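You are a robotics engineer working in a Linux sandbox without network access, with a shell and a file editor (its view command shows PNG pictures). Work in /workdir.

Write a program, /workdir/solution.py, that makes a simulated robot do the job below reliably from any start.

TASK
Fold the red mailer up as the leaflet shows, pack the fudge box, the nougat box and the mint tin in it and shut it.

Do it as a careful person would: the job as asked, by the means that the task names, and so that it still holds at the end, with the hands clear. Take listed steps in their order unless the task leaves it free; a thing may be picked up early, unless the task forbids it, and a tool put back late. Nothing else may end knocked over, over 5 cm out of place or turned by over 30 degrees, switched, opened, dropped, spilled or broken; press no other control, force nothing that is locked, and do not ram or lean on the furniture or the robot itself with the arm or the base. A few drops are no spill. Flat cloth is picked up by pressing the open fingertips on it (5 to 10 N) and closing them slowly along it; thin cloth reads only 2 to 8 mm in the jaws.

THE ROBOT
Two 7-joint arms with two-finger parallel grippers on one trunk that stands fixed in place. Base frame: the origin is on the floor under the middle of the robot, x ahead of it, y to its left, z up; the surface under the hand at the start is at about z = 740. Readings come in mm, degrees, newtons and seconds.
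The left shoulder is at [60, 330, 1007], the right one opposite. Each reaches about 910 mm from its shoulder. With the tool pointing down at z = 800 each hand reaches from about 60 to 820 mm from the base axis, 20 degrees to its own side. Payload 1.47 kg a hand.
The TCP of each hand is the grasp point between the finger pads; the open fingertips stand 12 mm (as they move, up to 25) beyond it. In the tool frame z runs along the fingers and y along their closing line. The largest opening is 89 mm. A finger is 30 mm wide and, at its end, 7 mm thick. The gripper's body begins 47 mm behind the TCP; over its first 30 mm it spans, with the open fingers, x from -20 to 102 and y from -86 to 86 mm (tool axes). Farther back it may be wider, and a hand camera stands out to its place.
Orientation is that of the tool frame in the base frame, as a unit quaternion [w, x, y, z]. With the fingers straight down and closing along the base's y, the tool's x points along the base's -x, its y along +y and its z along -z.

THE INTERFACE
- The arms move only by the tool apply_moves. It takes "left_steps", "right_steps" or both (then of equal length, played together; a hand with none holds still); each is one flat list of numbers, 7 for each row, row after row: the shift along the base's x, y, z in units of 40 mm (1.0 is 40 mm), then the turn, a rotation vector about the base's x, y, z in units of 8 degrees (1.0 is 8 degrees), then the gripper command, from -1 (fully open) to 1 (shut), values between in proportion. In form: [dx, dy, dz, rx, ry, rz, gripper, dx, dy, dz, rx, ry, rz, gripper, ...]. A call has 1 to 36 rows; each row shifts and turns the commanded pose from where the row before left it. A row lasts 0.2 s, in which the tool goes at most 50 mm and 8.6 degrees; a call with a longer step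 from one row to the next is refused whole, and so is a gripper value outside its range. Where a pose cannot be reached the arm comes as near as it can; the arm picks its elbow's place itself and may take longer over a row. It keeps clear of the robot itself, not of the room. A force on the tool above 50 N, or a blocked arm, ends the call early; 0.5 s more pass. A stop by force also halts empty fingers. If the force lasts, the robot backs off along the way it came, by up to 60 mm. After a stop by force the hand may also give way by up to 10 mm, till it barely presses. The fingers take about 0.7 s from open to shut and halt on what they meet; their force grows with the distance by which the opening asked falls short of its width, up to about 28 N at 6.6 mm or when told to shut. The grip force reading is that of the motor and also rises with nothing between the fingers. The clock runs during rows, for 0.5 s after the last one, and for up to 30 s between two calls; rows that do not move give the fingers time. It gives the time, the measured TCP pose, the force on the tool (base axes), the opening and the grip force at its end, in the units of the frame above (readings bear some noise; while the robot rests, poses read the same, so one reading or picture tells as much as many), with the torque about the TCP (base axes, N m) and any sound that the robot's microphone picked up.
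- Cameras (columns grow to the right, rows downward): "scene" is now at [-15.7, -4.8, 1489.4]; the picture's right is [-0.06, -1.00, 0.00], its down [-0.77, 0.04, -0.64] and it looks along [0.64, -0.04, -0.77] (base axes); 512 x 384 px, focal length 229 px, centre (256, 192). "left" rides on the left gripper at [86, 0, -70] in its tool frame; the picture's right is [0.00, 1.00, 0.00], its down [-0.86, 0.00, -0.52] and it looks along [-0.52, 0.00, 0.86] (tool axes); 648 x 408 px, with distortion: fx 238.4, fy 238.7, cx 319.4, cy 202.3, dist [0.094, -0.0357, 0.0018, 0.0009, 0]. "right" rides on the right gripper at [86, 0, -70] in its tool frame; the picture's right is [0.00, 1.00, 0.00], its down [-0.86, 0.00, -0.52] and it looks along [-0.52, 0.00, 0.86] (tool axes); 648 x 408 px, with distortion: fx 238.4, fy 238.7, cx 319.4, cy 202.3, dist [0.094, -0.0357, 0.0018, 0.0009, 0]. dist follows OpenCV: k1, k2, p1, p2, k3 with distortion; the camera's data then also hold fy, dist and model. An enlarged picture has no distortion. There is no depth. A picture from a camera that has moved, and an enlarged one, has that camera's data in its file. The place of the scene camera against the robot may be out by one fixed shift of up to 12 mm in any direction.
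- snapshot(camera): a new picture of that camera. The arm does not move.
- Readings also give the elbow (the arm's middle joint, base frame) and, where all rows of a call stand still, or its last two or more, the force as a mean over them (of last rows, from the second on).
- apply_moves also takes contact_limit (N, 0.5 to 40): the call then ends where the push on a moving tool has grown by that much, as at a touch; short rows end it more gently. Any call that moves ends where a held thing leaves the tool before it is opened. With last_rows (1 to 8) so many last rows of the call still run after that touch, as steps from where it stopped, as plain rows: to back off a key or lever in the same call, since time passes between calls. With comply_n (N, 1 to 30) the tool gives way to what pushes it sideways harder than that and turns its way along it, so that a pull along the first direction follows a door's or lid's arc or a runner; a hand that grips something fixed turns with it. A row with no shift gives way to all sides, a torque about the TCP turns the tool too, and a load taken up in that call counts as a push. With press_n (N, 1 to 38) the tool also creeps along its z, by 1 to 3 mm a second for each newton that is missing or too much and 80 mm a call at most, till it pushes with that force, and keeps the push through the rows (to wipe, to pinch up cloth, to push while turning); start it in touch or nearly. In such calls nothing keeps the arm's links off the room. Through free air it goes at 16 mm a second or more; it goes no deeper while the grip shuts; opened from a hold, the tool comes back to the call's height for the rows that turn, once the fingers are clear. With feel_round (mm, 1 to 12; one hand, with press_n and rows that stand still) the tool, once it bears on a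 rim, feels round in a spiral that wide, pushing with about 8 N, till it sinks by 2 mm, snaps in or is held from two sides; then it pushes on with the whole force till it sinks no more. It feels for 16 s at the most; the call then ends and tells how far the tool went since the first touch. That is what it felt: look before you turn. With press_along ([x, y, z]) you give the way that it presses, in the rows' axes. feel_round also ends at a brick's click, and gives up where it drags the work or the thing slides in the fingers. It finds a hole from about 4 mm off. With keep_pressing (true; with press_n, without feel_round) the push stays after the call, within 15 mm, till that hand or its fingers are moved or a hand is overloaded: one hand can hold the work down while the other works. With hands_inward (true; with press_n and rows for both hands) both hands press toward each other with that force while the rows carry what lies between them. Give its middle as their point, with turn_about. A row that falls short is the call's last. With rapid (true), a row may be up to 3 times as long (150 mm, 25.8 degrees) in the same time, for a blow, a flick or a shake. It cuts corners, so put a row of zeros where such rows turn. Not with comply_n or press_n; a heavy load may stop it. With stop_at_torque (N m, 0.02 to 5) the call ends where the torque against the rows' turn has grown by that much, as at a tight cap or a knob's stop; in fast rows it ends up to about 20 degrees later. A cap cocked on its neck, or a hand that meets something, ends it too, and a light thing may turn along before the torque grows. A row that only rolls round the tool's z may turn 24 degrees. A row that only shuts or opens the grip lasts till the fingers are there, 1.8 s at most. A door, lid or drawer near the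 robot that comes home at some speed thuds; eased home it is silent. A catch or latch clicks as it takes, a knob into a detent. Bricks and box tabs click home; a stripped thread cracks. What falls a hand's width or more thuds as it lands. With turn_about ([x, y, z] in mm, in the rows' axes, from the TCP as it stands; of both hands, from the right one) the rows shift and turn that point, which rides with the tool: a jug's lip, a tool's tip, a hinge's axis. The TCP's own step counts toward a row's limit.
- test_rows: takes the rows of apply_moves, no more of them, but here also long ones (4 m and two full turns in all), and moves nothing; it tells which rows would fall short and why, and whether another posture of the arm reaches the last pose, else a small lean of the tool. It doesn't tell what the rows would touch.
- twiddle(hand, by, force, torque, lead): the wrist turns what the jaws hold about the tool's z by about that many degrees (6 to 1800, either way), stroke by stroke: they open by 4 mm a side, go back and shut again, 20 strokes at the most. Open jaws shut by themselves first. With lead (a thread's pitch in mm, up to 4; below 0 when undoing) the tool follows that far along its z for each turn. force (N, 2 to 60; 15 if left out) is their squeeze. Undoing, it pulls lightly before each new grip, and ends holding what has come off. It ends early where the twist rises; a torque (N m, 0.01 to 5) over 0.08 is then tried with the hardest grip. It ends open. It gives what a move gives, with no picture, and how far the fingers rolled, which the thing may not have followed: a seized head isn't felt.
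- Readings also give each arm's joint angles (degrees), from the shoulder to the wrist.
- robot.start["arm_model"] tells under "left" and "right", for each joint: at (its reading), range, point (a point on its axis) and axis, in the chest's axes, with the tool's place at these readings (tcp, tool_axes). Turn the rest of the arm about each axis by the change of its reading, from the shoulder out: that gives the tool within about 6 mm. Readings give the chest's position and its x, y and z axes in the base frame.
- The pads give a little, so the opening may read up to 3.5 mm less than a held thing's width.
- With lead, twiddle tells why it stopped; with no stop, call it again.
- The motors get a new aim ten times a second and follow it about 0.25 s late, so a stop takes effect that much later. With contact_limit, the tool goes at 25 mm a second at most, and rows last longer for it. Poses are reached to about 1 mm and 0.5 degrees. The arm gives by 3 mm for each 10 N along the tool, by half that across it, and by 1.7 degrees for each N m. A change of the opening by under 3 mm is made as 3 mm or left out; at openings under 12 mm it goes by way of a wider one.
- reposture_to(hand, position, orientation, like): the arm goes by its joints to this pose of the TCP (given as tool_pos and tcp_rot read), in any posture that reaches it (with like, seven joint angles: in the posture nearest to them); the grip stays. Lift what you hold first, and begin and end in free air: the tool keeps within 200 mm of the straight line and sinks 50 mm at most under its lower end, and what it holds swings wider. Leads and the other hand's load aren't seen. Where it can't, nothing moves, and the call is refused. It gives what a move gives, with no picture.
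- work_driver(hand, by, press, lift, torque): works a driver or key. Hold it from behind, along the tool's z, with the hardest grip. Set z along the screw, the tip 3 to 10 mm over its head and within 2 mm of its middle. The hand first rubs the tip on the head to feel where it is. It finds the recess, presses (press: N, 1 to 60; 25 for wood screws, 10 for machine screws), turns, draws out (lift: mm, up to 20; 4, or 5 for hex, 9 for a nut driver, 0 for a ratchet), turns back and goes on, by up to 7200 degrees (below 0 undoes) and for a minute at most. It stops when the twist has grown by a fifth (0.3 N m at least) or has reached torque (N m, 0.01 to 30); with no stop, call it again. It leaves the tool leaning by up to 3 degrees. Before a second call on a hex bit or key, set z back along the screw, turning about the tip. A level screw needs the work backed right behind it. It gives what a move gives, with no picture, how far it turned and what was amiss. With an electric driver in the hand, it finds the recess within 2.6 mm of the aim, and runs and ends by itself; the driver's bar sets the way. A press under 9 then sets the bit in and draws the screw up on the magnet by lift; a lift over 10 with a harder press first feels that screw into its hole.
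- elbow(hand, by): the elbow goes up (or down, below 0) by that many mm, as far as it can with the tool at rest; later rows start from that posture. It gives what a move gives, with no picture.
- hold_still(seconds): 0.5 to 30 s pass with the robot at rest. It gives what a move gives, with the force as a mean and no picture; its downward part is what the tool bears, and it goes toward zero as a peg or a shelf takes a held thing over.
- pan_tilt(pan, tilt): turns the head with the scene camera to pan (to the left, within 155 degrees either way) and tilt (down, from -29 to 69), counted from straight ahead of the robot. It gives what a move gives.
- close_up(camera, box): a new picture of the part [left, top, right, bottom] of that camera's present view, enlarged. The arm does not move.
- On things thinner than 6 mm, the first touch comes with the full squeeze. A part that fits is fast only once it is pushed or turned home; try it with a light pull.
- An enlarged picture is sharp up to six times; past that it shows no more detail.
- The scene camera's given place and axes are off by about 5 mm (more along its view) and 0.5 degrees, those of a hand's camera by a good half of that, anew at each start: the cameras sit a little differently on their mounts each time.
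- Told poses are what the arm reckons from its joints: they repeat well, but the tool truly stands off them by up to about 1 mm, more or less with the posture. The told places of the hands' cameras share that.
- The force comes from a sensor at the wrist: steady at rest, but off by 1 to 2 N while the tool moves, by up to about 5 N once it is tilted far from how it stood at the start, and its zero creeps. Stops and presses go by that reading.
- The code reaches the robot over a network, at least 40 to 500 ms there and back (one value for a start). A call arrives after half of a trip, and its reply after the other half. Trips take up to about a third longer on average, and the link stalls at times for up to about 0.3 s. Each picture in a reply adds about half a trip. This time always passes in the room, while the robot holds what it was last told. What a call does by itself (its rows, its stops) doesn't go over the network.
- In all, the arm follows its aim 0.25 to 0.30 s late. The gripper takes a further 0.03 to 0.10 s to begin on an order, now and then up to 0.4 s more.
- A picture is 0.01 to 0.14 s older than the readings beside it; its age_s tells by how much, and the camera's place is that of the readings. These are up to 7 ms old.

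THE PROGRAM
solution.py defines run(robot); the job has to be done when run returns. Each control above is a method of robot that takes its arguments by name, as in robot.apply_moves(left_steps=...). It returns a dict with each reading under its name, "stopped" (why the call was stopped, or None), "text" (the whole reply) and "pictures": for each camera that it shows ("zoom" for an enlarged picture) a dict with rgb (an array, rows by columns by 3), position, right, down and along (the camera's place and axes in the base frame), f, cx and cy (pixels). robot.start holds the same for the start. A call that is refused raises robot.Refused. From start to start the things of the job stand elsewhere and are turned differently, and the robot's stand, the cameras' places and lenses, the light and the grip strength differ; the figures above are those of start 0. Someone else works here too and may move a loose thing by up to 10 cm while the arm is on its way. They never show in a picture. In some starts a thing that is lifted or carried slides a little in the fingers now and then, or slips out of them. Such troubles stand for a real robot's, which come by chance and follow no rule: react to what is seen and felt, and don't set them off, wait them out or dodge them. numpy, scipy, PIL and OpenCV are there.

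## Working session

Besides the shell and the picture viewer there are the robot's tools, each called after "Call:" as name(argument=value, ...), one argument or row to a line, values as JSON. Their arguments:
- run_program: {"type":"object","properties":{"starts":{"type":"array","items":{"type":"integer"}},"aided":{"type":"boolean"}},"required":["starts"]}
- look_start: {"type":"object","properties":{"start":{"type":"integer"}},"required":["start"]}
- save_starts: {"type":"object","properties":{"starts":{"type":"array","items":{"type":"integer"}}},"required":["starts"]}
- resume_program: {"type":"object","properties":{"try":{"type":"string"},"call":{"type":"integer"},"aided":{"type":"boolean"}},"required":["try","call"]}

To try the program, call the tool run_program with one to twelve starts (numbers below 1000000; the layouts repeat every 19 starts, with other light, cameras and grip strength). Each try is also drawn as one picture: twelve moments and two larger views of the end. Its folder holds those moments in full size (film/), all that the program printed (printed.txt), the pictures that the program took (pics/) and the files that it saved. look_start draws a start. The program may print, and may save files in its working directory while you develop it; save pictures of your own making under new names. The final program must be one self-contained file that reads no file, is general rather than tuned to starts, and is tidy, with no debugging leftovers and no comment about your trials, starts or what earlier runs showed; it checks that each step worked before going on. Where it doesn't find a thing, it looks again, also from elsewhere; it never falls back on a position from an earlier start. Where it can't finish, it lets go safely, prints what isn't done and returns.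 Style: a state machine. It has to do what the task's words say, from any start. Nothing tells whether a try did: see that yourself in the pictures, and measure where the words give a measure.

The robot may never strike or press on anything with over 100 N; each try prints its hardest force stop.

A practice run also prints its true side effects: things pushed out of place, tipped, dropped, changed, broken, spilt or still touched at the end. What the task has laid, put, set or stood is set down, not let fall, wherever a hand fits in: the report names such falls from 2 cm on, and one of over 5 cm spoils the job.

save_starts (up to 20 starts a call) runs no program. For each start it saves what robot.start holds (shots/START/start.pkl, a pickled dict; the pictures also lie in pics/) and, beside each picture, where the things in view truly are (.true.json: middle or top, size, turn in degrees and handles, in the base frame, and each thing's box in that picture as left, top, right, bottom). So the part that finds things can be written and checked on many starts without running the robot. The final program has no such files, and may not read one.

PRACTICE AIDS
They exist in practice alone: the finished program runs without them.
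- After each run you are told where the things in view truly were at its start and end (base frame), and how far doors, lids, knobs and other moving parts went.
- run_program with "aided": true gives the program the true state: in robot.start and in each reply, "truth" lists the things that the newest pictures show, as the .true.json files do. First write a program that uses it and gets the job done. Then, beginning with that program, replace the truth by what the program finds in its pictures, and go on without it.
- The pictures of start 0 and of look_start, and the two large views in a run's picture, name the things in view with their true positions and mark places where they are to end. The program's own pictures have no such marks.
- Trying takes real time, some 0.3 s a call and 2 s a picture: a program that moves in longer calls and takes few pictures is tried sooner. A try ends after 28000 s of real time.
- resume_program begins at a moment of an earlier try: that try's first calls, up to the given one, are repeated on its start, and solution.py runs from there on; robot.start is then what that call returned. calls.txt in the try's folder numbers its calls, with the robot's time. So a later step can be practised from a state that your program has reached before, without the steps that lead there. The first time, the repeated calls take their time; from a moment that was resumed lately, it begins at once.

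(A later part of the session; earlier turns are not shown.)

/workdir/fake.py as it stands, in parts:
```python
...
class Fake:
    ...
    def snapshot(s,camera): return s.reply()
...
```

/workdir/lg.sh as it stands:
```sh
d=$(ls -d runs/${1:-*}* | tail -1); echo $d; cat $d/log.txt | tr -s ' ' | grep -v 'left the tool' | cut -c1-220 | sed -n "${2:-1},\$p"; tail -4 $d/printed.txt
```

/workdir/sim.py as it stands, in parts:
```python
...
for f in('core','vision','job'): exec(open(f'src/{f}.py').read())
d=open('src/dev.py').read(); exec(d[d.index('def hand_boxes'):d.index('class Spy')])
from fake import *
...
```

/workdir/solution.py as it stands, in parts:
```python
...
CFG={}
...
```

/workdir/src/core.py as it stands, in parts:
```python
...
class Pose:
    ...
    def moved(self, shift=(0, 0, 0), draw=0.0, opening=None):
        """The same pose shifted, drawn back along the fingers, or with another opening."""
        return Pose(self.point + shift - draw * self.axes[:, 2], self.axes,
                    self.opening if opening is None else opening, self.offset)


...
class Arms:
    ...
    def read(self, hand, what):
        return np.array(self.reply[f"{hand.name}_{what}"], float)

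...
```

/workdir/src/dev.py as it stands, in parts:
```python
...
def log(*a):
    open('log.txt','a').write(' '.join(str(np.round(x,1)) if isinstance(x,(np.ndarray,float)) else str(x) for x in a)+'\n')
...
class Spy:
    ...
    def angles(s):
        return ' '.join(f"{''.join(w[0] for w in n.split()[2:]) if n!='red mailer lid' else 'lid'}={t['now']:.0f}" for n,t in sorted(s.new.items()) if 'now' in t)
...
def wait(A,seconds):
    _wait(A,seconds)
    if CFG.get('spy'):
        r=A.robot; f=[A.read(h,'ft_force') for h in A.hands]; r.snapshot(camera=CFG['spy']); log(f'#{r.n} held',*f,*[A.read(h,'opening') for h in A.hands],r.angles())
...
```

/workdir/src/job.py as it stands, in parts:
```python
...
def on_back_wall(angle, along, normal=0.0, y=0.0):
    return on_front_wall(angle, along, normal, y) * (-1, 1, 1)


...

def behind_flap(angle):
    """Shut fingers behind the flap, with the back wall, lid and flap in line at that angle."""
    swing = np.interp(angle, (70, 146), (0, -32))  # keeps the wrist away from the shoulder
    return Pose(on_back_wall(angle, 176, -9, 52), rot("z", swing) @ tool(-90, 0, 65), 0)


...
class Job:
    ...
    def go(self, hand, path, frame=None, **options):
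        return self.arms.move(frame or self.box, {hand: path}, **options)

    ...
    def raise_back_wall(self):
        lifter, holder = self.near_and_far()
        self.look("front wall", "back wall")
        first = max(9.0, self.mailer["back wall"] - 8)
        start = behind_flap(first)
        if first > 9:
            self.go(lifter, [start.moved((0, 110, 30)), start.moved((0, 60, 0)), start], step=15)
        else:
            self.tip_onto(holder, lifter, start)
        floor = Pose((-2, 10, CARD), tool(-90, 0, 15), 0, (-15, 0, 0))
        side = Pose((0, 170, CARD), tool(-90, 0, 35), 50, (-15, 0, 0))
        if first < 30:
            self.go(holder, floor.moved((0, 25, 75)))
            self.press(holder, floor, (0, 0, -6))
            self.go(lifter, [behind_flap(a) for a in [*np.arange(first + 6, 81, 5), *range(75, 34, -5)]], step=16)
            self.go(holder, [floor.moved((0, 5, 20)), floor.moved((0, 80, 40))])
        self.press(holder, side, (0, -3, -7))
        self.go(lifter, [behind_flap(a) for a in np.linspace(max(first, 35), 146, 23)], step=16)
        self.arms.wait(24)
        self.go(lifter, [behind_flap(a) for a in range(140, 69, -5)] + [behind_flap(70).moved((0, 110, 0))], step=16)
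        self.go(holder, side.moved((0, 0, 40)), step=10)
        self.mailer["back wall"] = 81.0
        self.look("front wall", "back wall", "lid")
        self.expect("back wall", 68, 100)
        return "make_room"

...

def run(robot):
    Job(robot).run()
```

Call:
run_program(
  starts=[4,5,6,12,1,10,16,13],
  aided=true,
)

```text
start 4: the program ran to its end; ended at 685 s after 351 calls; force stops 0; side effects: none; picture: runs/044_start4/film.png
truly, at the start (base frame, mm): red mailer middle [467.0, -27.0, 741.0], turned -93.0 degrees; fudge box middle [488.0, -294.0, 750.0], turned -120.0 degrees; red mailer inside top [471.0, -28.0, 743.0], turned -93.0 degrees; nougat box middle [579.0, 291.0, 749.0], turned 122.0 degrees; mint tin middle [584.0, -289.0, 749.0], turned -118.0 degrees; red mailer left inner wall middle [476.0, 154.0, 741.0], turned to -0.0 degrees (shut 90.0, open 0.0); red mailer left wall top middle [474.0, 122.0, 741.0], turned to -0.0 degrees (shut 90.0, open 0.0); red mailer left outer wall middle [473.0, 90.0, 741.0], turned to -0.0 degrees (shut 90.0, open 0.0); red mailer left front ear middle [398.0, 81.0, 741.0], turned to -0.0 degrees (shut 90.0, open 0.0); red mailer right inner wall middle [458.0, -209.0, 741.0], turned to -0.0 degrees (shut 90.0, open 0.0); red mailer right wall top middle [460.0, -177.0, 741.0], turned to -0.0 degrees (shut 90.0, open 0.0); red mailer right outer wall middle [461.0, -145.0, 741.0], turned to -0.0 degrees (shut 90.0, open 0.0); red mailer right front ear middle [388.0, -129.0, 741.0], turned to -0.0 degrees (shut 90.0, open 0.0); red mailer left back ear middle [546.0, 74.0, 741.0], turned to 0.0 degrees (shut 90.0, open 0.0); red mailer right back ear middle [536.0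, -136.0, 741.0], turned to 0.0 degrees (shut 90.0, open 0.0); red mailer front wall middle [392.0, -24.0, 741.0], turned to -0.0 degrees (shut 90.0, open 0.0)
truly, at the end (base frame, mm): red mailer left wall top middle [434.0, 83.0, 799.0], turned to 92.7 degrees (shut 90.0, open 0.0); red mailer right wall top middle [448.0, -87.0, 799.0], turned to 93.9 degrees (shut 90.0, open 0.0); red mailer left outer wall middle [433.0, 86.0, 771.0], turned to 89.5 degrees (shut 90.0, open 0.0); red mailer right outer wall middle [449.0, -90.0, 771.0], turned to 89.5 degrees (shut 90.0, open 0.0); red mailer left inner wall middle [434.0, 79.0, 771.0], turned to 86.6 degrees (shut 90.0, open 0.0); red mailer left lid wing middle [436.0, 72.0, 777.0], turned to 99.5 degrees (shut 90.0, open 0.0); red mailer right lid wing middle [449.0, -77.0, 777.0], turned to 92.8 degrees (shut 90.0, open 0.0); red mailer right inner wall middle [448.0, -83.0, 771.0], turned to 85.4 degrees (shut 90.0, open 0.0); red mailer lid middle [441.0, -2.0, 797.0], turned to 91.5 degrees (shut 90.0, open 0.0); red mailer front wall middle [394.0, -6.0, 770.0], turned to 89.2 degrees (shut 90.0, open 0.0); red mailer tuck flap middle [397.0, -6.0, 770.0], turned to 88.1 degrees (shut 90.0, open 0.0); red mailer back wall middle [487.0, 2.0, 771.0], turned to 91.2 degrees (shut 90.0, open 0.0)
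truly, parts that move: red mailer left inner wall turns from 90 (shut) to 0 (open) degrees: -0 at the start, -0 to 110.3 on the way, 86.6 at the end; red mailer left wall top turns from 90 (shut) to 0 (open) degrees: -0 at the start, -0.3 to 92.7 on the way, 92.7 at the end; red mailer left outer wall turns from 90 (shut) to 0 (open) degrees: -0 at the start, -0 to 90.5 on the way, 89.5 at the end; red mailer left front ear turns from 90 (shut) to 0 (open) degrees: -0 at the start, -5.2 to 147.8 on the way, 89.4 at the end; red mailer right inner wall turns from 90 (shut) to 0 (open) degrees: -0 at the start, -0 to 110.7 on the way, 85.4 at the end; red mailer right wall top turns from 90 (shut) to 0 (open) degrees: -0 at the start, -0 to 94 on the way, 93.9 at the end; red mailer right outer wall turns from 90 (shut) to 0 (open) degrees: -0 at the start, -0 to 90.5 on the way, 89.5 at the end; red mailer right front ear turns from 90 (shut) to 0 (open) degrees: -0 at the start, -5.2 to 150.3 on the way, 89.4 at the end
The mailer is folded, packed and shut.

start 5: the program ran to its end; ended at 481 s after 235 calls; force stops 0; side effects: none; picture: runs/044_start5/film.png
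truly, at the start (base frame, mm): red mailer middle [591.0, -35.0, 741.0], turned -94.0 degrees; fudge box middle [580.0, -343.0, 750.0], turned -88.0 degrees; red mailer inside top [595.0, -35.0, 743.0], turned -94.0 degrees; nougat box middle [678.0, 312.0, 749.0], turned -101.0 degrees; mint tin middle [700.0, -335.0, 749.0], turned -85.0 degrees; red mailer left front ear middle [525.0, 76.0, 741.0], turned to -0.0 degrees (shut 90.0, open 0.0); red mailer left inner wall middle [605.0, 146.0, 741.0], turned to -0.0 degrees (shut 90.0, open 0.0); red mailer left wall top middle [603.0, 115.0, 741.0], turned to -0.0 degrees (shut 90.0, open 0.0); red mailer left outer wall middle [600.0, 82.0, 741.0], turned to -0.0 degrees (shut 90.0, open 0.0); red mailer right front ear middle [509.0, -134.0, 741.0], turned to -0.0 degrees (shut 90.0, open 0.0); red mailer front wall middle [516.0, -29.0, 741.0], turned to 0.0 degrees (shut 90.0, open 0.0); red mailer right inner wall middle [577.0, -216.0, 741.0], turned to -0.0 degrees (shut 90.0, open 0.0); red mailer right wall top middle [579.0, -184.0, 741.0], turned to -0.0 degrees (shut 90.0, open 0.0); red mailer right outer wall middle [582.0, -152.0, 741.0], turned to -0.0 degrees (shut 90.0, open 0.0); red mailer left back ear middle [673.0, 64.0, 741.0], turned to 0.0 degrees (shut 90.0, open 0.0); red mailer right back ear middle [656.0, -145.0, 741.0], turned to 0.0 degrees (shut 90.0, open 0.0)
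truly, at the end (base frame, mm): red mailer middle [524.0, 2.0, 741.0], turned -91.0 degrees; fudge box middle [580.0, -343.0, 750.0], turned -88.0 degrees; red mailer inside top [528.0, 2.0, 743.0], turned -91.0 degrees; nougat box middle [678.0, 312.0, 749.0], turned -101.0 degrees; mint tin middle [700.0, -335.0, 749.0], turned -85.0 degrees; red mailer tuck flap middle [620.0, 0.0, 907.0], turned to 1.3 degrees (shut 90.0, open 0.0); red mailer right lid wing middle [599.0, -97.0, 840.0], turned to -0.0 degrees (shut 90.0, open 0.0); red mailer lid middle [601.0, 1.0, 840.0], turned to 0.4 degrees (shut 90.0, open 0.0); red mailer right inner wall middle [522.0, -135.0, 786.0], turned to 64.6 degrees (shut 90.0, open 0.0); red mailer left lid wing middle [602.0, 99.0, 840.0], turned to 0.1 degrees (shut 90.0, open 0.0); red mailer right front ear middle [490.0, -89.0, 772.0], turned to 71.3 degrees (shut 90.0, open 0.0); red mailer left front ear middle [493.0, 88.0, 772.0], turned to 88.2 degrees (shut 90.0, open 0.0); red mailer right back ear middle [559.0, -88.0, 773.0], turned to 78.6 degrees (shut 90.0, open 0.0); red mailer front wall middle [472.0, 3.0, 770.0], turned to 78.3 degrees (shut 90.0, open 0.0); red mailer left back ear middle [561.0, 88.0, 774.0], turned to 84.8 degrees (shut 90.0, open 0.0); red mailer right wall top middle [522.0, -145.0, 758.0], turned to 37.8 degrees (shut 90.0, open 0.0)
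truly, parts that move: red mailer left front ear turns from 90 (shut) to 0 (open) degrees: -0 at the start, -0.2 to 150.6 on the way, 88.2 at the end; red mailer left inner wall turns from 90 (shut) to 0 (open) degrees: -0 at the start, -0 to 0.3 on the way, 0.3 at the end; red mailer left wall top turns from 90 (shut) to 0 (open) degrees: -0 at the start, -0.3 to 0.6 on the way, 0.6 at the end; red mailer left outer wall turns from 90 (shut) to 0 (open) degrees: -0 at the start, -0 to 6.7 on the way, 0.6 at the end; red mailer right front ear turns from 90 (shut) to 0 (open) degrees: -0 at the start, -0.2 to 150.8 on the way, 71.3 at the end; red mailer front wall turns from 90 (shut) to 0 (open) degrees: 0 at the start, 0 to 134.2 on the way, 78.3 at the end; red mailer right inner wall turns from 90 (shut) to 0 (open) degrees: -0 at the start, -0 to 112.4 on the way, 64.6 at the end; red mailer right wall top turns from 90 (shut) to 0 (open) degrees: -0 at the start, -0 to 69.2 on the way, 37.8 at the end
fold right side: the right outer wall stands at 39 degrees
fold right side: the fingers met nothing to press on
fold right side: the fingers met nothing to press on
Not done: fold right side and all that follows. The mailer is not shut.

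start 6: the program ran to its end; ended at 566 s after 264 calls; force stops 0; side effects: none; picture: runs/044_start6/film.png
truly, at the start (base frame, mm): red mailer middle [401.0, 128.0, 741.0], turned -112.0 degrees; fudge box middle [401.0, -189.0, 750.0], turned -92.0 degrees; red mailer inside top [405.0, 127.0, 743.0], turned -112.0 degrees; nougat box middle [439.0, 406.0, 749.0], turned -97.0 degrees; mint tin middle [473.0, -203.0, 749.0], turned -75.0 degrees; red mailer left outer wall middle [445.0, 237.0, 741.0], turned to -0.0 degrees (shut 90.0, open 0.0); red mailer left front ear middle [372.0, 253.0, 741.0], turned to -0.0 degrees (shut 90.0, open 0.0); red mailer right inner wall middle [334.0, -40.0, 741.0], turned to -0.0 degrees (shut 90.0, open 0.0); red mailer left wall top middle [457.0, 267.0, 741.0], turned to -0.0 degrees (shut 90.0, open 0.0); red mailer right wall top middle [345.0, -11.0, 741.0], turned to -0.0 degrees (shut 90.0, open 0.0); red mailer right back ear middle [431.0, 3.0, 741.0], turned to 0.0 degrees (shut 90.0, open 0.0); red mailer left back ear middle [509.0, 198.0, 741.0], turned to 0.0 degrees (shut 90.0, open 0.0); red mailer front wall middle [332.0, 156.0, 741.0], turned to 0.0 degrees (shut 90.0, open 0.0); red mailer right outer wall middle [357.0, 19.0, 741.0], turned to -0.0 degrees (shut 90.0, open 0.0); red mailer left inner wall middle [469.0, 296.0, 741.0], turned to -0.0 degrees (shut 90.0, open 0.0); red mailer back wall middle [472.0, 100.0, 741.0], turned to -0.0 degrees (shut 90.0, open 0.0)
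truly, at the end (base frame, mm): red mailer middle [475.0, 108.0, 741.0], turned -90.0 degrees; fudge box middle [401.0, -189.0, 750.0], turned -92.0 degrees; red mailer inside top [479.0, 108.0, 743.0], turned -90.0 degrees; nougat box middle [439.0, 406.0, 749.0], turned -97.0 degrees; mint tin middle [473.0, -203.0, 749.0], turned -75.0 degrees; red mailer tuck flap middle [577.0, 109.0, 905.0], turned to 1.2 degrees (shut 90.0, open 0.0); red mailer right lid wing middle [555.0, 11.0, 839.0], turned to 0.0 degrees (shut 90.0, open 0.0); red mailer right inner wall middle [476.0, -3.0, 803.0], turned to 63.5 degrees (shut 90.0, open 0.0); red mailer lid middle [555.0, 109.0, 839.0], turned to -0.1 degrees (shut 90.0, open 0.0); red mailer right wall top middle [476.0, -25.0, 782.0], turned to 39.5 degrees (shut 90.0, open 0.0); red mailer right front ear middle [442.0, 22.0, 773.0], turned to 87.2 degrees (shut 90.0, open 0.0); red mailer left lid wing middle [554.0, 207.0, 839.0], turned to 0.0 degrees (shut 90.0, open 0.0); red mailer right back ear middle [512.0, 19.0, 774.0], turned to 77.0 degrees (shut 90.0, open 0.0); red mailer left front ear middle [441.0, 194.0, 773.0], turned to 86.6 degrees (shut 90.0, open 0.0); red mailer right outer wall middle [476.0, -2.0, 760.0], turned to 40.0 degrees (shut 90.0, open 0.0); red mailer front wall middle [421.0, 108.0, 769.0], turned to 76.2 degrees (shut 90.0, open 0.0)
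truly, parts that move: red mailer left outer wall turns from 90 (shut) to 0 (open) degrees: -0 at the start, -0 to 7.1 on the way, 0.6 at the end; red mailer left front ear turns from 90 (shut) to 0 (open) degrees: -0 at the start, -2.3 to 148 on the way, 86.6 at the end; red mailer right inner wall turns from 90 (shut) to 0 (open) degrees: -0 at the start, -0 to 110.6 on the way, 63.5 at the end; red mailer left wall top turns from 90 (shut) to 0 (open) degrees: -0 at the start, -0 to 0.5 on the way, 0.5 at the end; red mailer right wall top turns from 90 (shut) to 0 (open) degrees: -0 at the start, -0.4 to 70 on the way, 39.5 at the end; red mailer right back ear turns from 90 (shut) to 0 (open) degrees: 0 at the start, -5 to 152.5 on the way, 77 at the end; red mailer left back ear turns from 90 (shut) to 0 (open) degrees: 0 at the start, -1.2 to 151 on the way, 87.3 at the end; red mailer front wall turns from 90 (shut) to 0 (open) degrees: 0 at the start, 0 to 135.6 on the way, 76.2 at the end
fold right side: the right outer wall stands at 38 degrees
fold right side: the fingers met nothing to press on
fold right side: an arm kept stopping
Not done: fold right side and all that follows. The mailer is not shut.

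start 12: the program ran to its end; ended at 600 s after 247 calls; force stops 0; side effects: none; picture: runs/044_start12/film.png
truly, at the start (base frame, mm): red mailer middle [567.0, -141.0, 741.0], turned -75.0 degrees; fudge box middle [555.0, -413.0, 750.0], turned -98.0 degrees; red mailer inside top [570.0, -140.0, 743.0], turned -75.0 degrees; nougat box middle [607.0, 144.0, 749.0], turned -82.0 degrees; mint tin middle [623.0, -404.0, 749.0], turned -103.0 degrees; red mailer left inner wall middle [519.0, 34.0, 741.0], turned to -0.0 degrees (shut 90.0, open 0.0); red mailer left wall top middle [528.0, 4.0, 741.0], turned to -0.0 degrees (shut 90.0, open 0.0); red mailer left outer wall middle [536.0, -28.0, 741.0], turned to -0.0 degrees (shut 90.0, open 0.0); red mailer left front ear middle [468.0, -59.0, 741.0], turned to -0.0 degrees (shut 90.0, open 0.0); red mailer left back ear middle [611.0, -21.0, 741.0], turned to 0.0 degrees (shut 90.0, open 0.0); red mailer front wall middle [494.0, -161.0, 741.0], turned to 0.0 degrees (shut 90.0, open 0.0); red mailer left lid wing middle [685.0, -8.0, 741.0], turned to 0.0 degrees (shut 90.0, open 0.0); red mailer right front ear middle [523.0, -262.0, 741.0], turned to -0.0 degrees (shut 90.0, open 0.0); red mailer back wall middle [640.0, -121.0, 741.0], turned to -0.0 degrees (shut 90.0, open 0.0); red mailer right inner wall middle [614.0, -316.0, 741.0], turned to -0.0 degrees (shut 90.0, open 0.0); red mailer right wall top middle [606.0, -286.0, 741.0], turned to -0.0 degrees (shut 90.0, open 0.0)
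truly, at the end (base frame, mm): red mailer middle [484.0, -127.0, 741.0], turned -89.0 degrees; fudge box middle [555.0, -413.0, 750.0], turned -98.0 degrees; red mailer inside top [488.0, -127.0, 743.0], turned -89.0 degrees; nougat box middle [607.0, 144.0, 749.0], turned -82.0 degrees; mint tin middle [623.0, -404.0, 749.0], turned -103.0 degrees; red mailer tuck flap middle [579.0, -125.0, 908.0], turned to 1.3 degrees (shut 90.0, open 0.0); red mailer right lid wing middle [562.0, -224.0, 840.0], turned to -0.0 degrees (shut 90.0, open 0.0); red mailer lid middle [561.0, -126.0, 840.0], turned to 2.0 degrees (shut 90.0, open 0.0); red mailer left lid wing middle [559.0, -28.0, 840.0], turned to 0.0 degrees (shut 90.0, open 0.0); red mailer right inner wall middle [487.0, -264.0, 785.0], turned to 64.6 degrees (shut 90.0, open 0.0); red mailer right front ear middle [452.0, -219.0, 772.0], turned to 72.0 degrees (shut 90.0, open 0.0); red mailer right back ear middle [522.0, -212.0, 774.0], turned to 87.2 degrees (shut 90.0, open 0.0); red mailer left front ear middle [450.0, -42.0, 772.0], turned to 88.4 degrees (shut 90.0, open 0.0); red mailer front wall middle [432.0, -128.0, 770.0], turned to 78.1 degrees (shut 90.0, open 0.0); red mailer right wall top middle [487.0, -274.0, 757.0], turned to 38.8 degrees (shut 90.0, open 0.0); red mailer left back ear middle [518.0, -40.0, 774.0], turned to 85.4 degrees (shut 90.0, open 0.0)
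truly, parts that move: red mailer left inner wall turns from 90 (shut) to 0 (open) degrees: -0 at the start, -0 to 0.4 on the way, 0.3 at the end; red mailer left wall top turns from 90 (shut) to 0 (open) degrees: -0 at the start, -0.3 to 0.5 on the way, 0.4 at the end; red mailer left outer wall turns from 90 (shut) to 0 (open) degrees: -0 at the start, -0 to 7 on the way, 0.7 at the end; red mailer left front ear turns from 90 (shut) to 0 (open) degrees: -0 at the start, -3.8 to 150.1 on the way, 88.4 at the end; red mailer left back ear turns from 90 (shut) to 0 (open) degrees: 0 at the start, -4.3 to 146.6 on the way, 85.4 at the end; red mailer front wall turns from 90 (shut) to 0 (open) degrees: 0 at the start, 0 to 136.5 on the way, 78.1 at the end; red mailer left lid wing turns from 90 (shut) to 0 (open) degrees: 0 at the start, 0 to 0 on the way, 0 at the end; red mailer right front ear turns from 90 (shut) to 0 (open) degrees: -0 at the start, -3.8 to 151.4 on the way, 72 at the end
fold right side: the right outer wall stands at 40 degrees
fold right side: the fingers met nothing to press on
fold right side: the fingers met nothing to press on
Not done: fold right side and all that follows. The mailer is not shut.

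start 1: the program ran to its end; ended at 531 s after 245 calls; force stops 0; side effects: none; picture: runs/044_start1/film.png
truly, at the start (base frame, mm): red mailer middle [399.0, 102.0, 741.0], turned -100.0 degrees; fudge box middle [413.0, -302.0, 750.0], turned -68.0 degrees; red mailer inside top [402.0, 102.0, 743.0], turned -100.0 degrees; nougat box middle [461.0, 348.0, 749.0], turned 115.0 degrees; mint tin middle [484.0, -297.0, 749.0], turned -87.0 degrees; red mailer left outer wall middle [419.0, 218.0, 741.0], turned to -0.0 degrees (shut 90.0, open 0.0); red mailer left back ear middle [490.0, 193.0, 741.0], turned to 0.0 degrees (shut 90.0, open 0.0); red mailer left wall top middle [425.0, 250.0, 741.0], turned to -0.0 degrees (shut 90.0, open 0.0); red mailer back wall middle [473.0, 89.0, 741.0], turned to -0.0 degrees (shut 90.0, open 0.0); red mailer left front ear middle [344.0, 219.0, 741.0], turned to -0.0 degrees (shut 90.0, open 0.0); red mailer left inner wall middle [430.0, 281.0, 741.0], turned to -0.0 degrees (shut 90.0, open 0.0); red mailer front wall middle [324.0, 115.0, 741.0], turned to 0.0 degrees (shut 90.0, open 0.0); red mailer left lid wing middle [562.0, 172.0, 741.0], turned to 0.0 degrees (shut 90.0, open 0.0); red mailer lid middle [546.0, 76.0, 741.0], turned to -0.0 degrees (shut 90.0, open 0.0); red mailer right inner wall middle [367.0, -76.0, 741.0], turned to -0.0 degrees (shut 90.0, open 0.0); red mailer right lid wing middle [528.0, -20.0, 741.0], turned to 0.0 degrees (shut 90.0, open 0.0)
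truly, at the end (base frame, mm): red mailer middle [449.0, 4.0, 741.0], turned -89.0 degrees; fudge box middle [413.0, -302.0, 750.0], turned -68.0 degrees; red mailer inside top [453.0, 4.0, 743.0], turned -89.0 degrees; nougat box middle [461.0, 348.0, 749.0], turned 115.0 degrees; mint tin middle [484.0, -297.0, 749.0], turned -87.0 degrees; red mailer tuck flap middle [552.0, 6.0, 905.0], turned to 1.2 degrees (shut 90.0, open 0.0); red mailer right lid wing middle [531.0, -92.0, 838.0], turned to 0.0 degrees (shut 90.0, open 0.0); red mailer right inner wall middle [450.0, -106.0, 803.0], turned to 63.8 degrees (shut 90.0, open 0.0); red mailer lid middle [530.0, 6.0, 839.0], turned to 0.1 degrees (shut 90.0, open 0.0); red mailer right wall top middle [451.0, -129.0, 783.0], turned to 39.2 degrees (shut 90.0, open 0.0); red mailer right front ear middle [415.0, -82.0, 773.0], turned to 86.9 degrees (shut 90.0, open 0.0); red mailer left lid wing middle [528.0, 103.0, 838.0], turned to -0.6 degrees (shut 90.0, open 0.0); red mailer right back ear middle [487.0, -85.0, 774.0], turned to 74.5 degrees (shut 90.0, open 0.0); red mailer left front ear middle [412.0, 89.0, 773.0], turned to 88.6 degrees (shut 90.0, open 0.0); red mailer right outer wall middle [450.0, -106.0, 760.0], turned to 40.6 degrees (shut 90.0, open 0.0); red mailer front wall middle [394.0, 3.0, 769.0], turned to 74.0 degrees (shut 90.0, open 0.0)
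truly, parts that move: red mailer left outer wall turns from 90 (shut) to 0 (open) degrees: -0 at the start, -0 to 6.7 on the way, 0.7 at the end; red mailer left back ear turns from 90 (shut) to 0 (open) degrees: 0 at the start, -1.2 to 151.4 on the way, 86.3 at the end; red mailer left wall top turns from 90 (shut) to 0 (open) degrees: -0 at the start, -0 to 0.5 on the way, 0.4 at the end; red mailer back wall turns from 90 (shut) to 0 (open) degrees: -0 at the start, -1 to 93 on the way, 70.4 at the end; red mailer left front ear turns from 90 (shut) to 0 (open) degrees: -0 at the start, -0.8 to 150.9 on the way, 88.6 at the end; red mailer left inner wall turns from 90 (shut) to 0 (open) degrees: -0 at the start, -0 to 0.2 on the way, 0.2 at the end; red mailer front wall turns from 90 (shut) to 0 (open) degrees: 0 at the start, 0 to 134.6 on the way, 74 at the end; red mailer left lid wing turns from 90 (shut) to 0 (open) degrees: 0 at the start, -0.7 to 0.1 on the way, -0.6 at the end
fold right side: the right outer wall stands at 40 degrees
fold right side: an arm kept stopping
fold right side: an arm kept stopping
Not done: fold right side and all that follows. The mailer is not shut.

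start 10: the program ran to its end; ended at 698 s after 295 calls; force stops 0; side effects: none; picture: runs/044_start10/film.png
truly, at the start (base frame, mm): red mailer middle [569.0, 166.0, 741.0], turned -64.0 degrees; fudge box middle [525.0, -186.0, 750.0], turned -83.0 degrees; red mailer inside top [573.0, 168.0, 743.0], turned -64.0 degrees; nougat box middle [571.0, 409.0, 749.0], turned -44.0 degrees; mint tin middle [631.0, -201.0, 749.0], turned -87.0 degrees; red mailer left front ear middle [457.0, 229.0, 741.0], turned to -0.0 degrees (shut 90.0, open 0.0); red mailer left outer wall middle [518.0, 272.0, 741.0], turned to -0.0 degrees (shut 90.0, open 0.0); red mailer left wall top middle [504.0, 301.0, 741.0], turned to -0.0 degrees (shut 90.0, open 0.0); red mailer left inner wall middle [491.0, 330.0, 741.0], turned to -0.0 degrees (shut 90.0, open 0.0); red mailer front wall middle [501.0, 134.0, 741.0], turned to 0.0 degrees (shut 90.0, open 0.0); red mailer left back ear middle [590.0, 293.0, 741.0], turned to 0.0 degrees (shut 90.0, open 0.0); red mailer back wall middle [637.0, 199.0, 741.0], turned to -0.0 degrees (shut 90.0, open 0.0); red mailer left lid wing middle [661.0, 319.0, 741.0], turned to 0.0 degrees (shut 90.0, open 0.0); red mailer right front ear middle [548.0, 40.0, 741.0], turned to -0.0 degrees (shut 90.0, open 0.0); red mailer lid middle [704.0, 231.0, 741.0], turned to -0.0 degrees (shut 90.0, open 0.0); red mailer right outer wall middle [620.0, 60.0, 741.0], turned to -0.0 degrees (shut 90.0, open 0.0)
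truly, at the end (base frame, mm): red mailer middle [487.0, 107.0, 741.0], turned -90.0 degrees; fudge box middle [525.0, -186.0, 750.0], turned -83.0 degrees; red mailer inside top [491.0, 107.0, 743.0], turned -90.0 degrees; nougat box middle [571.0, 409.0, 749.0], turned -44.0 degrees; mint tin middle [631.0, -201.0, 749.0], turned -87.0 degrees; red mailer tuck flap middle [584.0, 107.0, 907.0], turned to 1.3 degrees (shut 90.0, open 0.0); red mailer right lid wing middle [564.0, 10.0, 839.0], turned to -0.4 degrees (shut 90.0, open 0.0); red mailer lid middle [564.0, 107.0, 840.0], turned to 0.4 degrees (shut 90.0, open 0.0); red mailer right inner wall middle [487.0, -29.0, 785.0], turned to 63.9 degrees (shut 90.0, open 0.0); red mailer left lid wing middle [565.0, 205.0, 839.0], turned to -1.2 degrees (shut 90.0, open 0.0); red mailer right front ear middle [453.0, 16.0, 772.0], turned to 69.9 degrees (shut 90.0, open 0.0); red mailer right back ear middle [523.0, 20.0, 774.0], turned to 82.4 degrees (shut 90.0, open 0.0); red mailer left front ear middle [454.0, 191.0, 773.0], turned to 92.9 degrees (shut 90.0, open 0.0); red mailer front wall middle [434.0, 107.0, 770.0], turned to 77.5 degrees (shut 90.0, open 0.0); red mailer right wall top middle [487.0, -40.0, 757.0], turned to 38.5 degrees (shut 90.0, open 0.0); red mailer left back ear middle [522.0, 194.0, 774.0], turned to 84.8 degrees (shut 90.0, open 0.0)
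truly, parts that move: red mailer left front ear turns from 90 (shut) to 0 (open) degrees: -0 at the start, -1.5 to 157.9 on the way, 92.9 at the end; red mailer left outer wall turns from 90 (shut) to 0 (open) degrees: -0 at the start, -0 to 6.9 on the way, 0.6 at the end; red mailer left wall top turns from 90 (shut) to 0 (open) degrees: -0 at the start, -0 to 0.7 on the way, 0.7 at the end; red mailer left inner wall turns from 90 (shut) to 0 (open) degrees: -0 at the start, -0 to 0.2 on the way, 0.2 at the end; red mailer front wall turns from 90 (shut) to 0 (open) degrees: 0 at the start, 0 to 135 on the way, 77.5 at the end; red mailer left back ear turns from 90 (shut) to 0 (open) degrees: 0 at the start, -1.2 to 147.4 on the way, 84.8 at the end; red mailer back wall turns from 90 (shut) to 0 (open) degrees: -0 at the start, -2.6 to 92.5 on the way, 72.3 at the end; red mailer left lid wing turns from 90 (shut) to 0 (open) degrees: 0 at the start, -1.6 to 0 on the way, -1.2 at the end
raise back wall: the back wall stands at -0 degrees
fold right side: the right outer wall stands at 40 degrees
fold right side: the fingers met nothing to press on
fold right side: the fingers met nothing to press on
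Not done: fold right side and all that follows. The mailer is not shut.

start 16: the program ran to its end; ended at 616 s after 284 calls; force stops 0; side effects: none; picture: runs/044_start16/film.png
truly, at the start (base frame, mm): red mailer middle [419.0, -51.0, 741.0], turned -95.0 degrees; fudge box middle [474.0, -360.0, 750.0], turned -75.0 degrees; red mailer inside top [423.0, -51.0, 743.0], turned -95.0 degrees; nougat box middle [514.0, 213.0, 749.0], turned 67.0 degrees; mint tin middle [562.0, -366.0, 749.0], turned -97.0 degrees; red mailer left back ear middle [502.0, 47.0, 741.0], turned to 0.0 degrees (shut 90.0, open 0.0); red mailer left outer wall middle [430.0, 66.0, 741.0], turned to -0.0 degrees (shut 90.0, open 0.0); red mailer left wall top middle [433.0, 99.0, 741.0], turned to -0.0 degrees (shut 90.0, open 0.0); red mailer back wall middle [495.0, -57.0, 741.0], turned to -0.0 degrees (shut 90.0, open 0.0); red mailer left inner wall middle [435.0, 130.0, 741.0], turned to -0.0 degrees (shut 90.0, open 0.0); red mailer left front ear middle [355.0, 60.0, 741.0], turned to -0.0 degrees (shut 90.0, open 0.0); red mailer left lid wing middle [577.0, 34.0, 741.0], turned to 0.0 degrees (shut 90.0, open 0.0); red mailer front wall middle [344.0, -44.0, 741.0], turned to -0.0 degrees (shut 90.0, open 0.0); red mailer lid middle [568.0, -64.0, 741.0], turned to -0.0 degrees (shut 90.0, open 0.0); red mailer right back ear middle [484.0, -162.0, 741.0], turned to 0.0 degrees (shut 90.0, open 0.0); red mailer tuck flap middle [638.0, -70.0, 741.0], turned to -0.0 degrees (shut 90.0, open 0.0)
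truly, at the end (base frame, mm): red mailer middle [470.0, -76.0, 741.0], turned -91.0 degrees; fudge box middle [474.0, -360.0, 750.0], turned -75.0 degrees; red mailer inside top [474.0, -76.0, 743.0], turned -91.0 degrees; nougat box middle [514.0, 213.0, 749.0], turned 67.0 degrees; mint tin middle [562.0, -366.0, 749.0], turned -97.0 degrees; red mailer tuck flap middle [519.0, -77.0, 915.0], turned to 1.2 degrees (shut 90.0, open 0.0); red mailer left lid wing middle [520.0, 21.0, 844.0], turned to 0.0 degrees (shut 90.0, open 0.0); red mailer right lid wing middle [517.0, -174.0, 844.0], turned to -0.3 degrees (shut 90.0, open 0.0); red mailer lid middle [519.0, -77.0, 844.0], turned to -0.1 degrees (shut 90.0, open 0.0); red mailer right wall top middle [469.0, -161.0, 800.0], turned to 83.2 degrees (shut 90.0, open 0.0); red mailer left inner wall middle [473.0, 62.0, 780.0], turned to 53.5 degrees (shut 90.0, open 0.0); red mailer left front ear middle [444.0, 17.0, 769.0], turned to 68.6 degrees (shut 90.0, open 0.0); red mailer right inner wall middle [469.0, -157.0, 772.0], turned to 96.1 degrees (shut 90.0, open 0.0); red mailer left back ear middle [499.0, 10.0, 769.0], turned to 87.5 degrees (shut 90.0, open 0.0); red mailer right outer wall middle [469.0, -164.0, 771.0], turned to 89.5 degrees (shut 90.0, open 0.0); red mailer right back ear middle [496.0, -161.0, 769.0], turned to 89.4 degrees (shut 90.0, open 0.0)
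truly, parts that move: red mailer left back ear turns from 90 (shut) to 0 (open) degrees: 0 at the start, -5.2 to 150.8 on the way, 87.5 at the end; red mailer left outer wall turns from 90 (shut) to 0 (open) degrees: -0 at the start, -0 to 90.4 on the way, 10.2 at the end; red mailer left wall top turns from 90 (shut) to 0 (open) degrees: -0 at the start, -0.3 to 96.1 on the way, 65.7 at the end; red mailer back wall turns from 90 (shut) to 0 (open) degrees: -0 at the start, -0.5 to 92.3 on the way, 89.1 at the end; red mailer left inner wall turns from 90 (shut) to 0 (open) degrees: -0 at the start, -0 to 95.5 on the way, 53.5 at the end; red mailer left front ear turns from 90 (shut) to 0 (open) degrees: -0 at the start, -4.2 to 145.8 on the way, 68.6 at the end; red mailer left lid wing turns from 90 (shut) to 0 (open) degrees: 0 at the start, 0 to 0.1 on the way, 0 at the end; red mailer front wall turns from 90 (shut) to 0 (open) degrees: -0 at the start, -0 to 136.7 on the way, 90.9 at the end
fold left side: the left outer wall stands at 40 degrees
fold left side: the fingers met nothing to press on
fold left side: the fingers met nothing to press on
Not done: fold left side and all that follows. The mailer is not shut.

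start 13: the program ran to its end; ended at 559 s after 289 calls; force stops 0; side effects: none; picture: runs/044_start13/film.png
truly, at the start (base frame, mm): red mailer middle [495.0, 27.0, 741.0], turned -122.0 degrees; fudge box middle [528.0, -239.0, 750.0], turned -83.0 degrees; red mailer inside top [498.0, 24.0, 743.0], turned -122.0 degrees; nougat box middle [566.0, 282.0, 749.0], turned -47.0 degrees; mint tin middle [598.0, -278.0, 749.0], turned -96.0 degrees; red mailer right inner wall middle [398.0, -127.0, 741.0], turned to -0.0 degrees (shut 90.0, open 0.0); red mailer right back ear middle [501.0, -102.0, 741.0], turned to 0.0 degrees (shut 90.0, open 0.0); red mailer right wall top middle [415.0, -100.0, 741.0], turned to -0.0 degrees (shut 90.0, open 0.0); red mailer right lid wing middle [569.0, -136.0, 741.0], turned to 0.0 degrees (shut 90.0, open 0.0); red mailer right outer wall middle [432.0, -73.0, 741.0], turned to -0.0 degrees (shut 90.0, open 0.0); red mailer left front ear middle [489.0, 155.0, 741.0], turned to -0.0 degrees (shut 90.0, open 0.0); red mailer right front ear middle [376.0, -23.0, 741.0], turned to -0.0 degrees (shut 90.0, open 0.0); red mailer front wall middle [431.0, 67.0, 741.0], turned to 0.0 degrees (shut 90.0, open 0.0); red mailer back wall middle [559.0, -14.0, 741.0], turned to -0.0 degrees (shut 90.0, open 0.0); red mailer lid middle [621.0, -53.0, 741.0], turned to -0.0 degrees (shut 90.0, open 0.0); red mailer left outer wall middle [558.0, 126.0, 741.0], turned to -0.0 degrees (shut 90.0, open 0.0)
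truly, at the end (base frame, mm): red mailer middle [382.0, 95.0, 741.0], turned -144.0 degrees; fudge box middle [578.0, -191.0, 750.0], turned -70.0 degrees; red mailer inside top [384.0, 91.0, 743.0], turned -144.0 degrees; nougat box middle [566.0, 282.0, 749.0], turned -47.0 degrees; mint tin middle [598.0, -278.0, 749.0], turned -96.0 degrees; red mailer right lid wing middle [328.0, 3.0, 844.0], turned to 1.1 degrees (shut 90.0, open 0.0); red mailer left lid wing middle [486.0, 119.0, 844.0], turned to -0.4 degrees (shut 90.0, open 0.0); red mailer left wall top middle [450.0, 145.0, 799.0], turned to 93.8 degrees (shut 90.0, open 0.0); red mailer tuck flap middle [403.0, 66.0, 914.0], turned to 1.3 degrees (shut 90.0, open 0.0); red mailer right wall top middle [313.0, 44.0, 799.0], turned to 93.9 degrees (shut 90.0, open 0.0); red mailer left outer wall middle [453.0, 147.0, 771.0], turned to 89.5 degrees (shut 90.0, open 0.0); red mailer left front ear middle [435.0, 166.0, 769.0], turned to 89.4 degrees (shut 90.0, open 0.0); red mailer left inner wall middle [447.0, 143.0, 771.0], turned to 85.4 degrees (shut 90.0, open 0.0); red mailer right outer wall middle [310.0, 42.0, 771.0], turned to 89.5 degrees (shut 90.0, open 0.0); red mailer right back ear middle [329.0, 23.0, 769.0], turned to 89.4 degrees (shut 90.0, open 0.0); red mailer left back ear middle [466.0, 124.0, 769.0], turned to 89.4 degrees (shut 90.0, open 0.0)
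truly, parts that move: red mailer right inner wall turns from 90 (shut) to 0 (open) degrees: -0 at the start, -0 to 111 on the way, 85.4 at the end; red mailer right back ear turns from 90 (shut) to 0 (open) degrees: 0 at the start, -4.2 to 150 on the way, 89.4 at the end; red mailer right wall top turns from 90 (shut) to 0 (open) degrees: -0 at the start, -0.3 to 94.2 on the way, 93.9 at the end; red mailer right lid wing turns from 90 (shut) to 0 (open) degrees: 0 at the start, -2.6 to 1.5 on the way, 1.1 at the end; red mailer right outer wall turns from 90 (shut) to 0 (open) degrees: -0 at the start, -0 to 90.5 on the way, 89.5 at the end; red mailer left front ear turns from 90 (shut) to 0 (open) degrees: -0 at the start, -1.1 to 150.5 on the way, 89.4 at the end; red mailer right front ear turns from 90 (shut) to 0 (open) degrees: -0 at the start, -1.1 to 150.1 on the way, 89.4 at the end; red mailer front wall turns from 90 (shut) to 0 (open) degrees: 0 at the start, 0 to 134.8 on the way, 89.7 at the end
pack: the fudge box met the mailer's rim
pack: the fudge box is not where it was
pack: a pose is out of reach
pack: a pose is out of reach
pack: a pose is out of reach
pack: a pose is out of reach
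Not done: pack and all that follows. The mailer is not shut.
```

```bash
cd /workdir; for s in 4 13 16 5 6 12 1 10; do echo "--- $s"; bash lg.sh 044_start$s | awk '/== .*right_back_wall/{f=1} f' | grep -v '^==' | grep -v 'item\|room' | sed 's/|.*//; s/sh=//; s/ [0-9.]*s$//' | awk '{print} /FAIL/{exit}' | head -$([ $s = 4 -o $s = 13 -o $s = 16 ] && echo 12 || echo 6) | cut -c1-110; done
```

```text
--- 4
#141 look (445,0,0.7) 0.87 err(0.4,0.3,-0.3) bw=61/63 
#147 look (446,1,0.7) 0.82 err(0.9,0.9,-0.3) bw=77/79 
#149 look (446,0,0.7) 0.80 err(0.7,0.2,-0.3) bw=77/79 row=0 rwt=-1 riw=-1 
#164 press right [-4.1 3.9 19. ] z 0.2
#168 look (446,1,0.8) 0.73 err(1.2,0.8,-0.2) bw=77/79 row=88 
#174 look (447,0,0.8) 0.90 err(1.5,0.2,-0.2) fw=92 
#180 look (447,-1,0.5) 0.69 err(0.6,-0.8,-0.5) bw=77/79 low=3 lwt=-2 liw=-2 
#195 press left [-4.9 4.3 19.9] z 1.1
#199 look (447,-1,0.2) 0.82 err(-0.1,0.4,-0.8) bw=75/79 low=89 
#205 look (447,0,1.4) 0.70 err(0.5,0.3,0.4) 
#208 press left [-5.1 4.9 19.5] z 0.9
#209 heard: click
--- 13
#159 look (441,20,-0.5) 0.85 err(-0.5,0.8,0.5) bw=61/63 
#165 look (441,20,-0.3) 0.89 err(-0.6,1.4,0.7) bw=77/79 
#167 look (441,20,-0.4) 0.89 err(-0.6,0.9,0.6) bw=77/79 row=0 rwt=-1 riw=-0 
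#182 press right [-5.1 5.2 19.2] z 1.2
#186 look (442,20,-0.6) 0.82 err(-0.4,1.2,0.4) bw=77/79 row=88 
#192 look (441,19,-0.8) 0.93 err(-0.6,0.5,0.2) fw=91 
#198 look (440,19,-1.1) 0.81 err(-1.2,0.4,-0.1) bw=76/79 low=2 lwt=-1 liw=-0 
#213 press left [-4.8 4.3 20. ] z 0.5
#214 heard: click
#217 look (440,19,-0.9) 0.76 err(-0.6,0.8,0.1) bw=86/88 low=90 
#223 look (440,19,-0.7) 0.89 err(-0.5,0.8,0.3) 
#226 press left [-5.1 4.4 19.5] z -1.1
--- 16
#151 look (466,-73,-0.0) 0.83 err(0.9,0.7,-0.0) bw=61/64 
#157 look (466,-73,0.0) 0.86 err(0.9,0.5,0.0) bw=78/80 
#159 look (466,-74,-0.1) 0.85 err(1.0,0.5,-0.1) bw=78/80 row=2 rwt=-1 riw=-1 
#175 heard: click
#175 press right [-4.4 2.8 19. ] z 0.4
#180 look (466,-74,-0.1) 0.81 err(1.3,0.3,-0.1) bw=86/88 row=89 
#186 look (467,-74,-0.3) 0.90 err(1.5,-0.7,-0.3) fw=92 
#192 look (467,-75,-0.6) 0.81 err(0.9,-0.8,-0.6) bw=86/88 low=2 lwt=-2 liw=-2 
#207 press left [-5.2 3.1 14.6] z 0.3
#213 look (467,-75,-0.8) 0.57 err(0.8,-0.8,-0.8) bw=86/89 low=41 
#213 look (471,-75,1.0) 0.42 err(4.5,-0.8,1.0) bw=83/89 low=41 
#215 look (469,-75,-0.4) 0.65 err(2.7,-1.2,-0.4) bw=87/89 low=40 
--- 5
#139 look (525,2,-0.4) 0.79 err(-1.0,0.1,0.6) bw=64/65 
#145 look (525,3,-0.4) 0.80 err(-1.0,0.6,0.6) bw=78/79 
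#147 look (525,2,-0.4) 0.84 err(-1.1,0.3,0.6) bw=77/79 row=1 rwt=-2 riw=-1 
#162 press right [-0.3 -0.3 4.3] z -4.7
#166 look (526,3,-0.4) 0.69 err(-1.2,0.9,0.6) bw=75/77 row=39 
#166 FAIL Trouble('the right outer wall stands at 39 degrees')
--- 6
#168 look (470,107,0.0) 0.83 err(-0.5,0.5,0.0) bw=63/64 
#174 look (471,107,0.1) 0.84 err(-0.4,0.7,0.1) bw=78/80 
#176 look (471,107,0.1) 0.80 err(-0.4,0.8,0.1) bw=78/80 row=1 rwt=-1 riw=-1 
#191 press right [-1. 1.5 6.1] z -4.7
#195 look (472,108,0.2) 0.64 err(-0.4,2.3,0.2) bw=77/78 row=38 
#195 FAIL Trouble('the right outer wall stands at 38 degrees')
--- 12
#148 look (485,-128,0.9) 0.85 err(-0.5,0.7,-0.1) bw=63/65 
#154 look (485,-128,0.9) 0.85 err(-0.5,0.7,-0.1) bw=78/79 
#156 look (484,-128,0.9) 0.85 err(-0.6,0.7,-0.1) bw=78/79 row=0 rwt=-1 riw=-0 
#157 JOINT right [-101 76 82 127 -45 64 -170]
#159 JOINT right [ -97 77 76 131 -50 56 -167]
#171 press right [-8.2 -2. 23.3] z 2.0
--- 1
#151 look (466,-73,-0.0) 0.83 err(0.9,0.7,-0.0) bw=61/64 
#157 look (466,-73,0.0) 0.86 err(0.9,0.5,0.0) bw=78/80 
#159 look (466,-74,-0.1) 0.85 err(1.0,0.5,-0.1) bw=78/80 row=2 rwt=-1 riw=-1 
#175 heard: click
#175 press right [-4.4 2.8 19. ] z 0.4
#180 look (466,-74,-0.1) 0.81 err(1.3,0.3,-0.1) bw=86/88 row=89 
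--- 10
#194 look (484,107,0.2) 0.89 err(-1.0,-0.5,0.2) bw=61/64 
#200 look (484,107,0.2) 0.86 err(-0.5,-0.5,0.2) bw=77/80 
#202 look (484,108,0.2) 0.88 err(-1.0,-0.3,0.2) bw=77/79 row=0 rwt=-0 riw=-0 
#217 press right [-3.3 -1.4 15.8] z 2.3
#222 look (485,108,0.1) 0.71 err(0.0,0.4,0.1) bw=73/76 row=40 
#222 FAIL Trouble('the right outer wall stands at 40 degrees')
```

```bash
cd /workdir
python3 - <<'EOF'
s=open('src/job.py').read()
s=s.replace('''def behind_flap(angle):
    """Shut fingers behind the flap, with the back wall, lid and flap in line at that angle."""''','''def behind_flap(angle, along=176.0):
    """Shut fingers behind the flap, or nearer the floor, with the back wall, lid and flap in line at that angle."""''').replace("on_back_wall(angle, 176, -9, 52)","on_back_wall(angle, along, -9, 52)")
s=s.replace('''        self.go(lifter, [behind_flap(a) for a in np.linspace(max(first, 35), 146, 23)], step=16)
        self.arms.wait(24)
        self.go(lifter, [behind_flap(a) for a in range(140, 69, -5)] + [behind_flap(70).moved((0, 110, 0))], step=16)
''','''        self.go(lifter, [behind_flap(a) for a in np.linspace(max(first, 35), 134, 21)], step=16)
        self.go(lifter, [behind_flap(130, 100), behind_flap(128, 62)], step=8)
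        for depth in (5, 9, 13, 16):
            self.go(lifter, behind_flap(128, 62).moved((-2, 0, -depth)), step=2)
            self.arms.wait(1)
        self.arms.wait(20)
        self.go(lifter, [behind_flap(124, 62), behind_flap(124, 176)], step=10)
        self.go(lifter, [behind_flap(a) for a in range(120, 69, -5)] + [behind_flap(70).moved((0, 110, 0))], step=16)
''')
open('src/job.py','w').write(s)
d=open('src/dev.py').read()
d=d.replace("def run(robot):","""_grip=Arms.grip
def grip(A,hand,opening):
    o=_grip(A,hand,opening)
    if CFG.get('spy'):
        r=A.robot; f=A.read(hand,'ft_force'); g=float(A.read(hand,'grasp_force')); r.snapshot(camera=hand.name); log(f'#{r.n} grip',hand.name,opening,o,g,f,r.angles())
    return o
Arms.grip=grip
def run(robot):""")
open('src/dev.py','w').write(d)
EOF
grep '==' runs/044_start5/log.txt | head -12 | tr '\n' ' '; bash lg.sh 044_start10 | sed -n '/== .*raise_back_wall/,/== .*make_room/p' | cut -c1-130;  bash lg.sh 044_start13 | sed -n '/== .*pack/,$p' | sed 's/|.*//' | head -16 | cut -c1-150
```

```text
== #0 survey t=0 == #15 find_edge t=21 == #27 align t=62 == #39 raise_front_wall t=82 == #55 raise_back_wall t=117 == #88 make_room t=197 == #88 fold_left_ears t=197 == #111 fold_right_ears t=243 == #137 right_back_wall t=295 == #145 fold_right_side t=312 == #171 fold_right_side t=363 == #203 fold_right_side t=422 == #73 raise_back_wall t=167
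#76 look (495,108,1.1) sh=0.95 err(-0.6,-1.7,0.1) fw=78/80 bw=-0 | 0.3s
#79 look (495,108,1.1) sh=0.94 err(-0.6,-1.7,0.1) fw=79/80 | 0.2s
#94 press right [-3.2 3.9 11.6] z 0.6
#98 press right [-3.5 5.3 17.1] z 0.7
#107 look (492,103,-5.8) sh=0.91 err(-0.1,-0.8,0.2) fw=78/80 bw=-0 lid=0 | 0.4s
#107 FAIL Trouble('the back wall stands at -0 degrees')
== #109 raise_back_wall t=263
#112 look (492,103,-5.9) sh=0.91 err(-0.0,-0.8,0.1) fw=79/80 bw=-0 | 0.4s
#115 look (492,103,-5.8) sh=0.92 err(0.1,-0.8,0.2) fw=79/80 | 0.4s
#130 press right [-2.2 3.4 10.8] z 0.8
#134 press right [-2.9 5.3 14.9] z 1.0
#143 look (486,107,0.2) sh=0.94 err(0.2,-1.3,0.2) fw=79 bw=79 lid=4 | 0.4s
== #143 make_room t=352
== #236 pack t=479
#239 look (440,18,-0.8) sh=0.87 err(-0.1,1.0,0.2) bw=88 lid=5 
#239 item fudge box False [528.0, -239.0, 750.0]
#241 item fudge box True (527,-239,-83) err(-0.7,-0.0,-0.1) z=750.0 tilt=0
#245 carry right touch False grip 6.9 39.3 tip [ 87.8 248.6 36.8]
#249 carry right touch False grip 7.0 39.3 tip [-7.4 40.3 81.7]
#250 carry right touch True grip 7.6 39.3 tip [-7.6 39.2 64. ]
#250 FAIL Trouble("the fudge box met the mailer's rim")
== #258 pack t=515
#262 look (434,21,0.6) sh=0.10 err(52.1,-73.6,54.6) bw=133/91 lid=3/4 
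#262 look (381,95,-53.8) sh=0.93 err(-0.5,0.2,0.2) bw=91/91 lid=4/4 
#262 item fudge box False [520.0, -216.0, 750.0]
#264 item fudge box True (520,-215,-71) err(0.2,0.6,-0.5) z=750.0 tilt=0
#266 item fudge box False [578.0, -191.0, 750.0]
#266 FAIL Trouble('the fudge box is not where it was')
== #270 pack t=532
```

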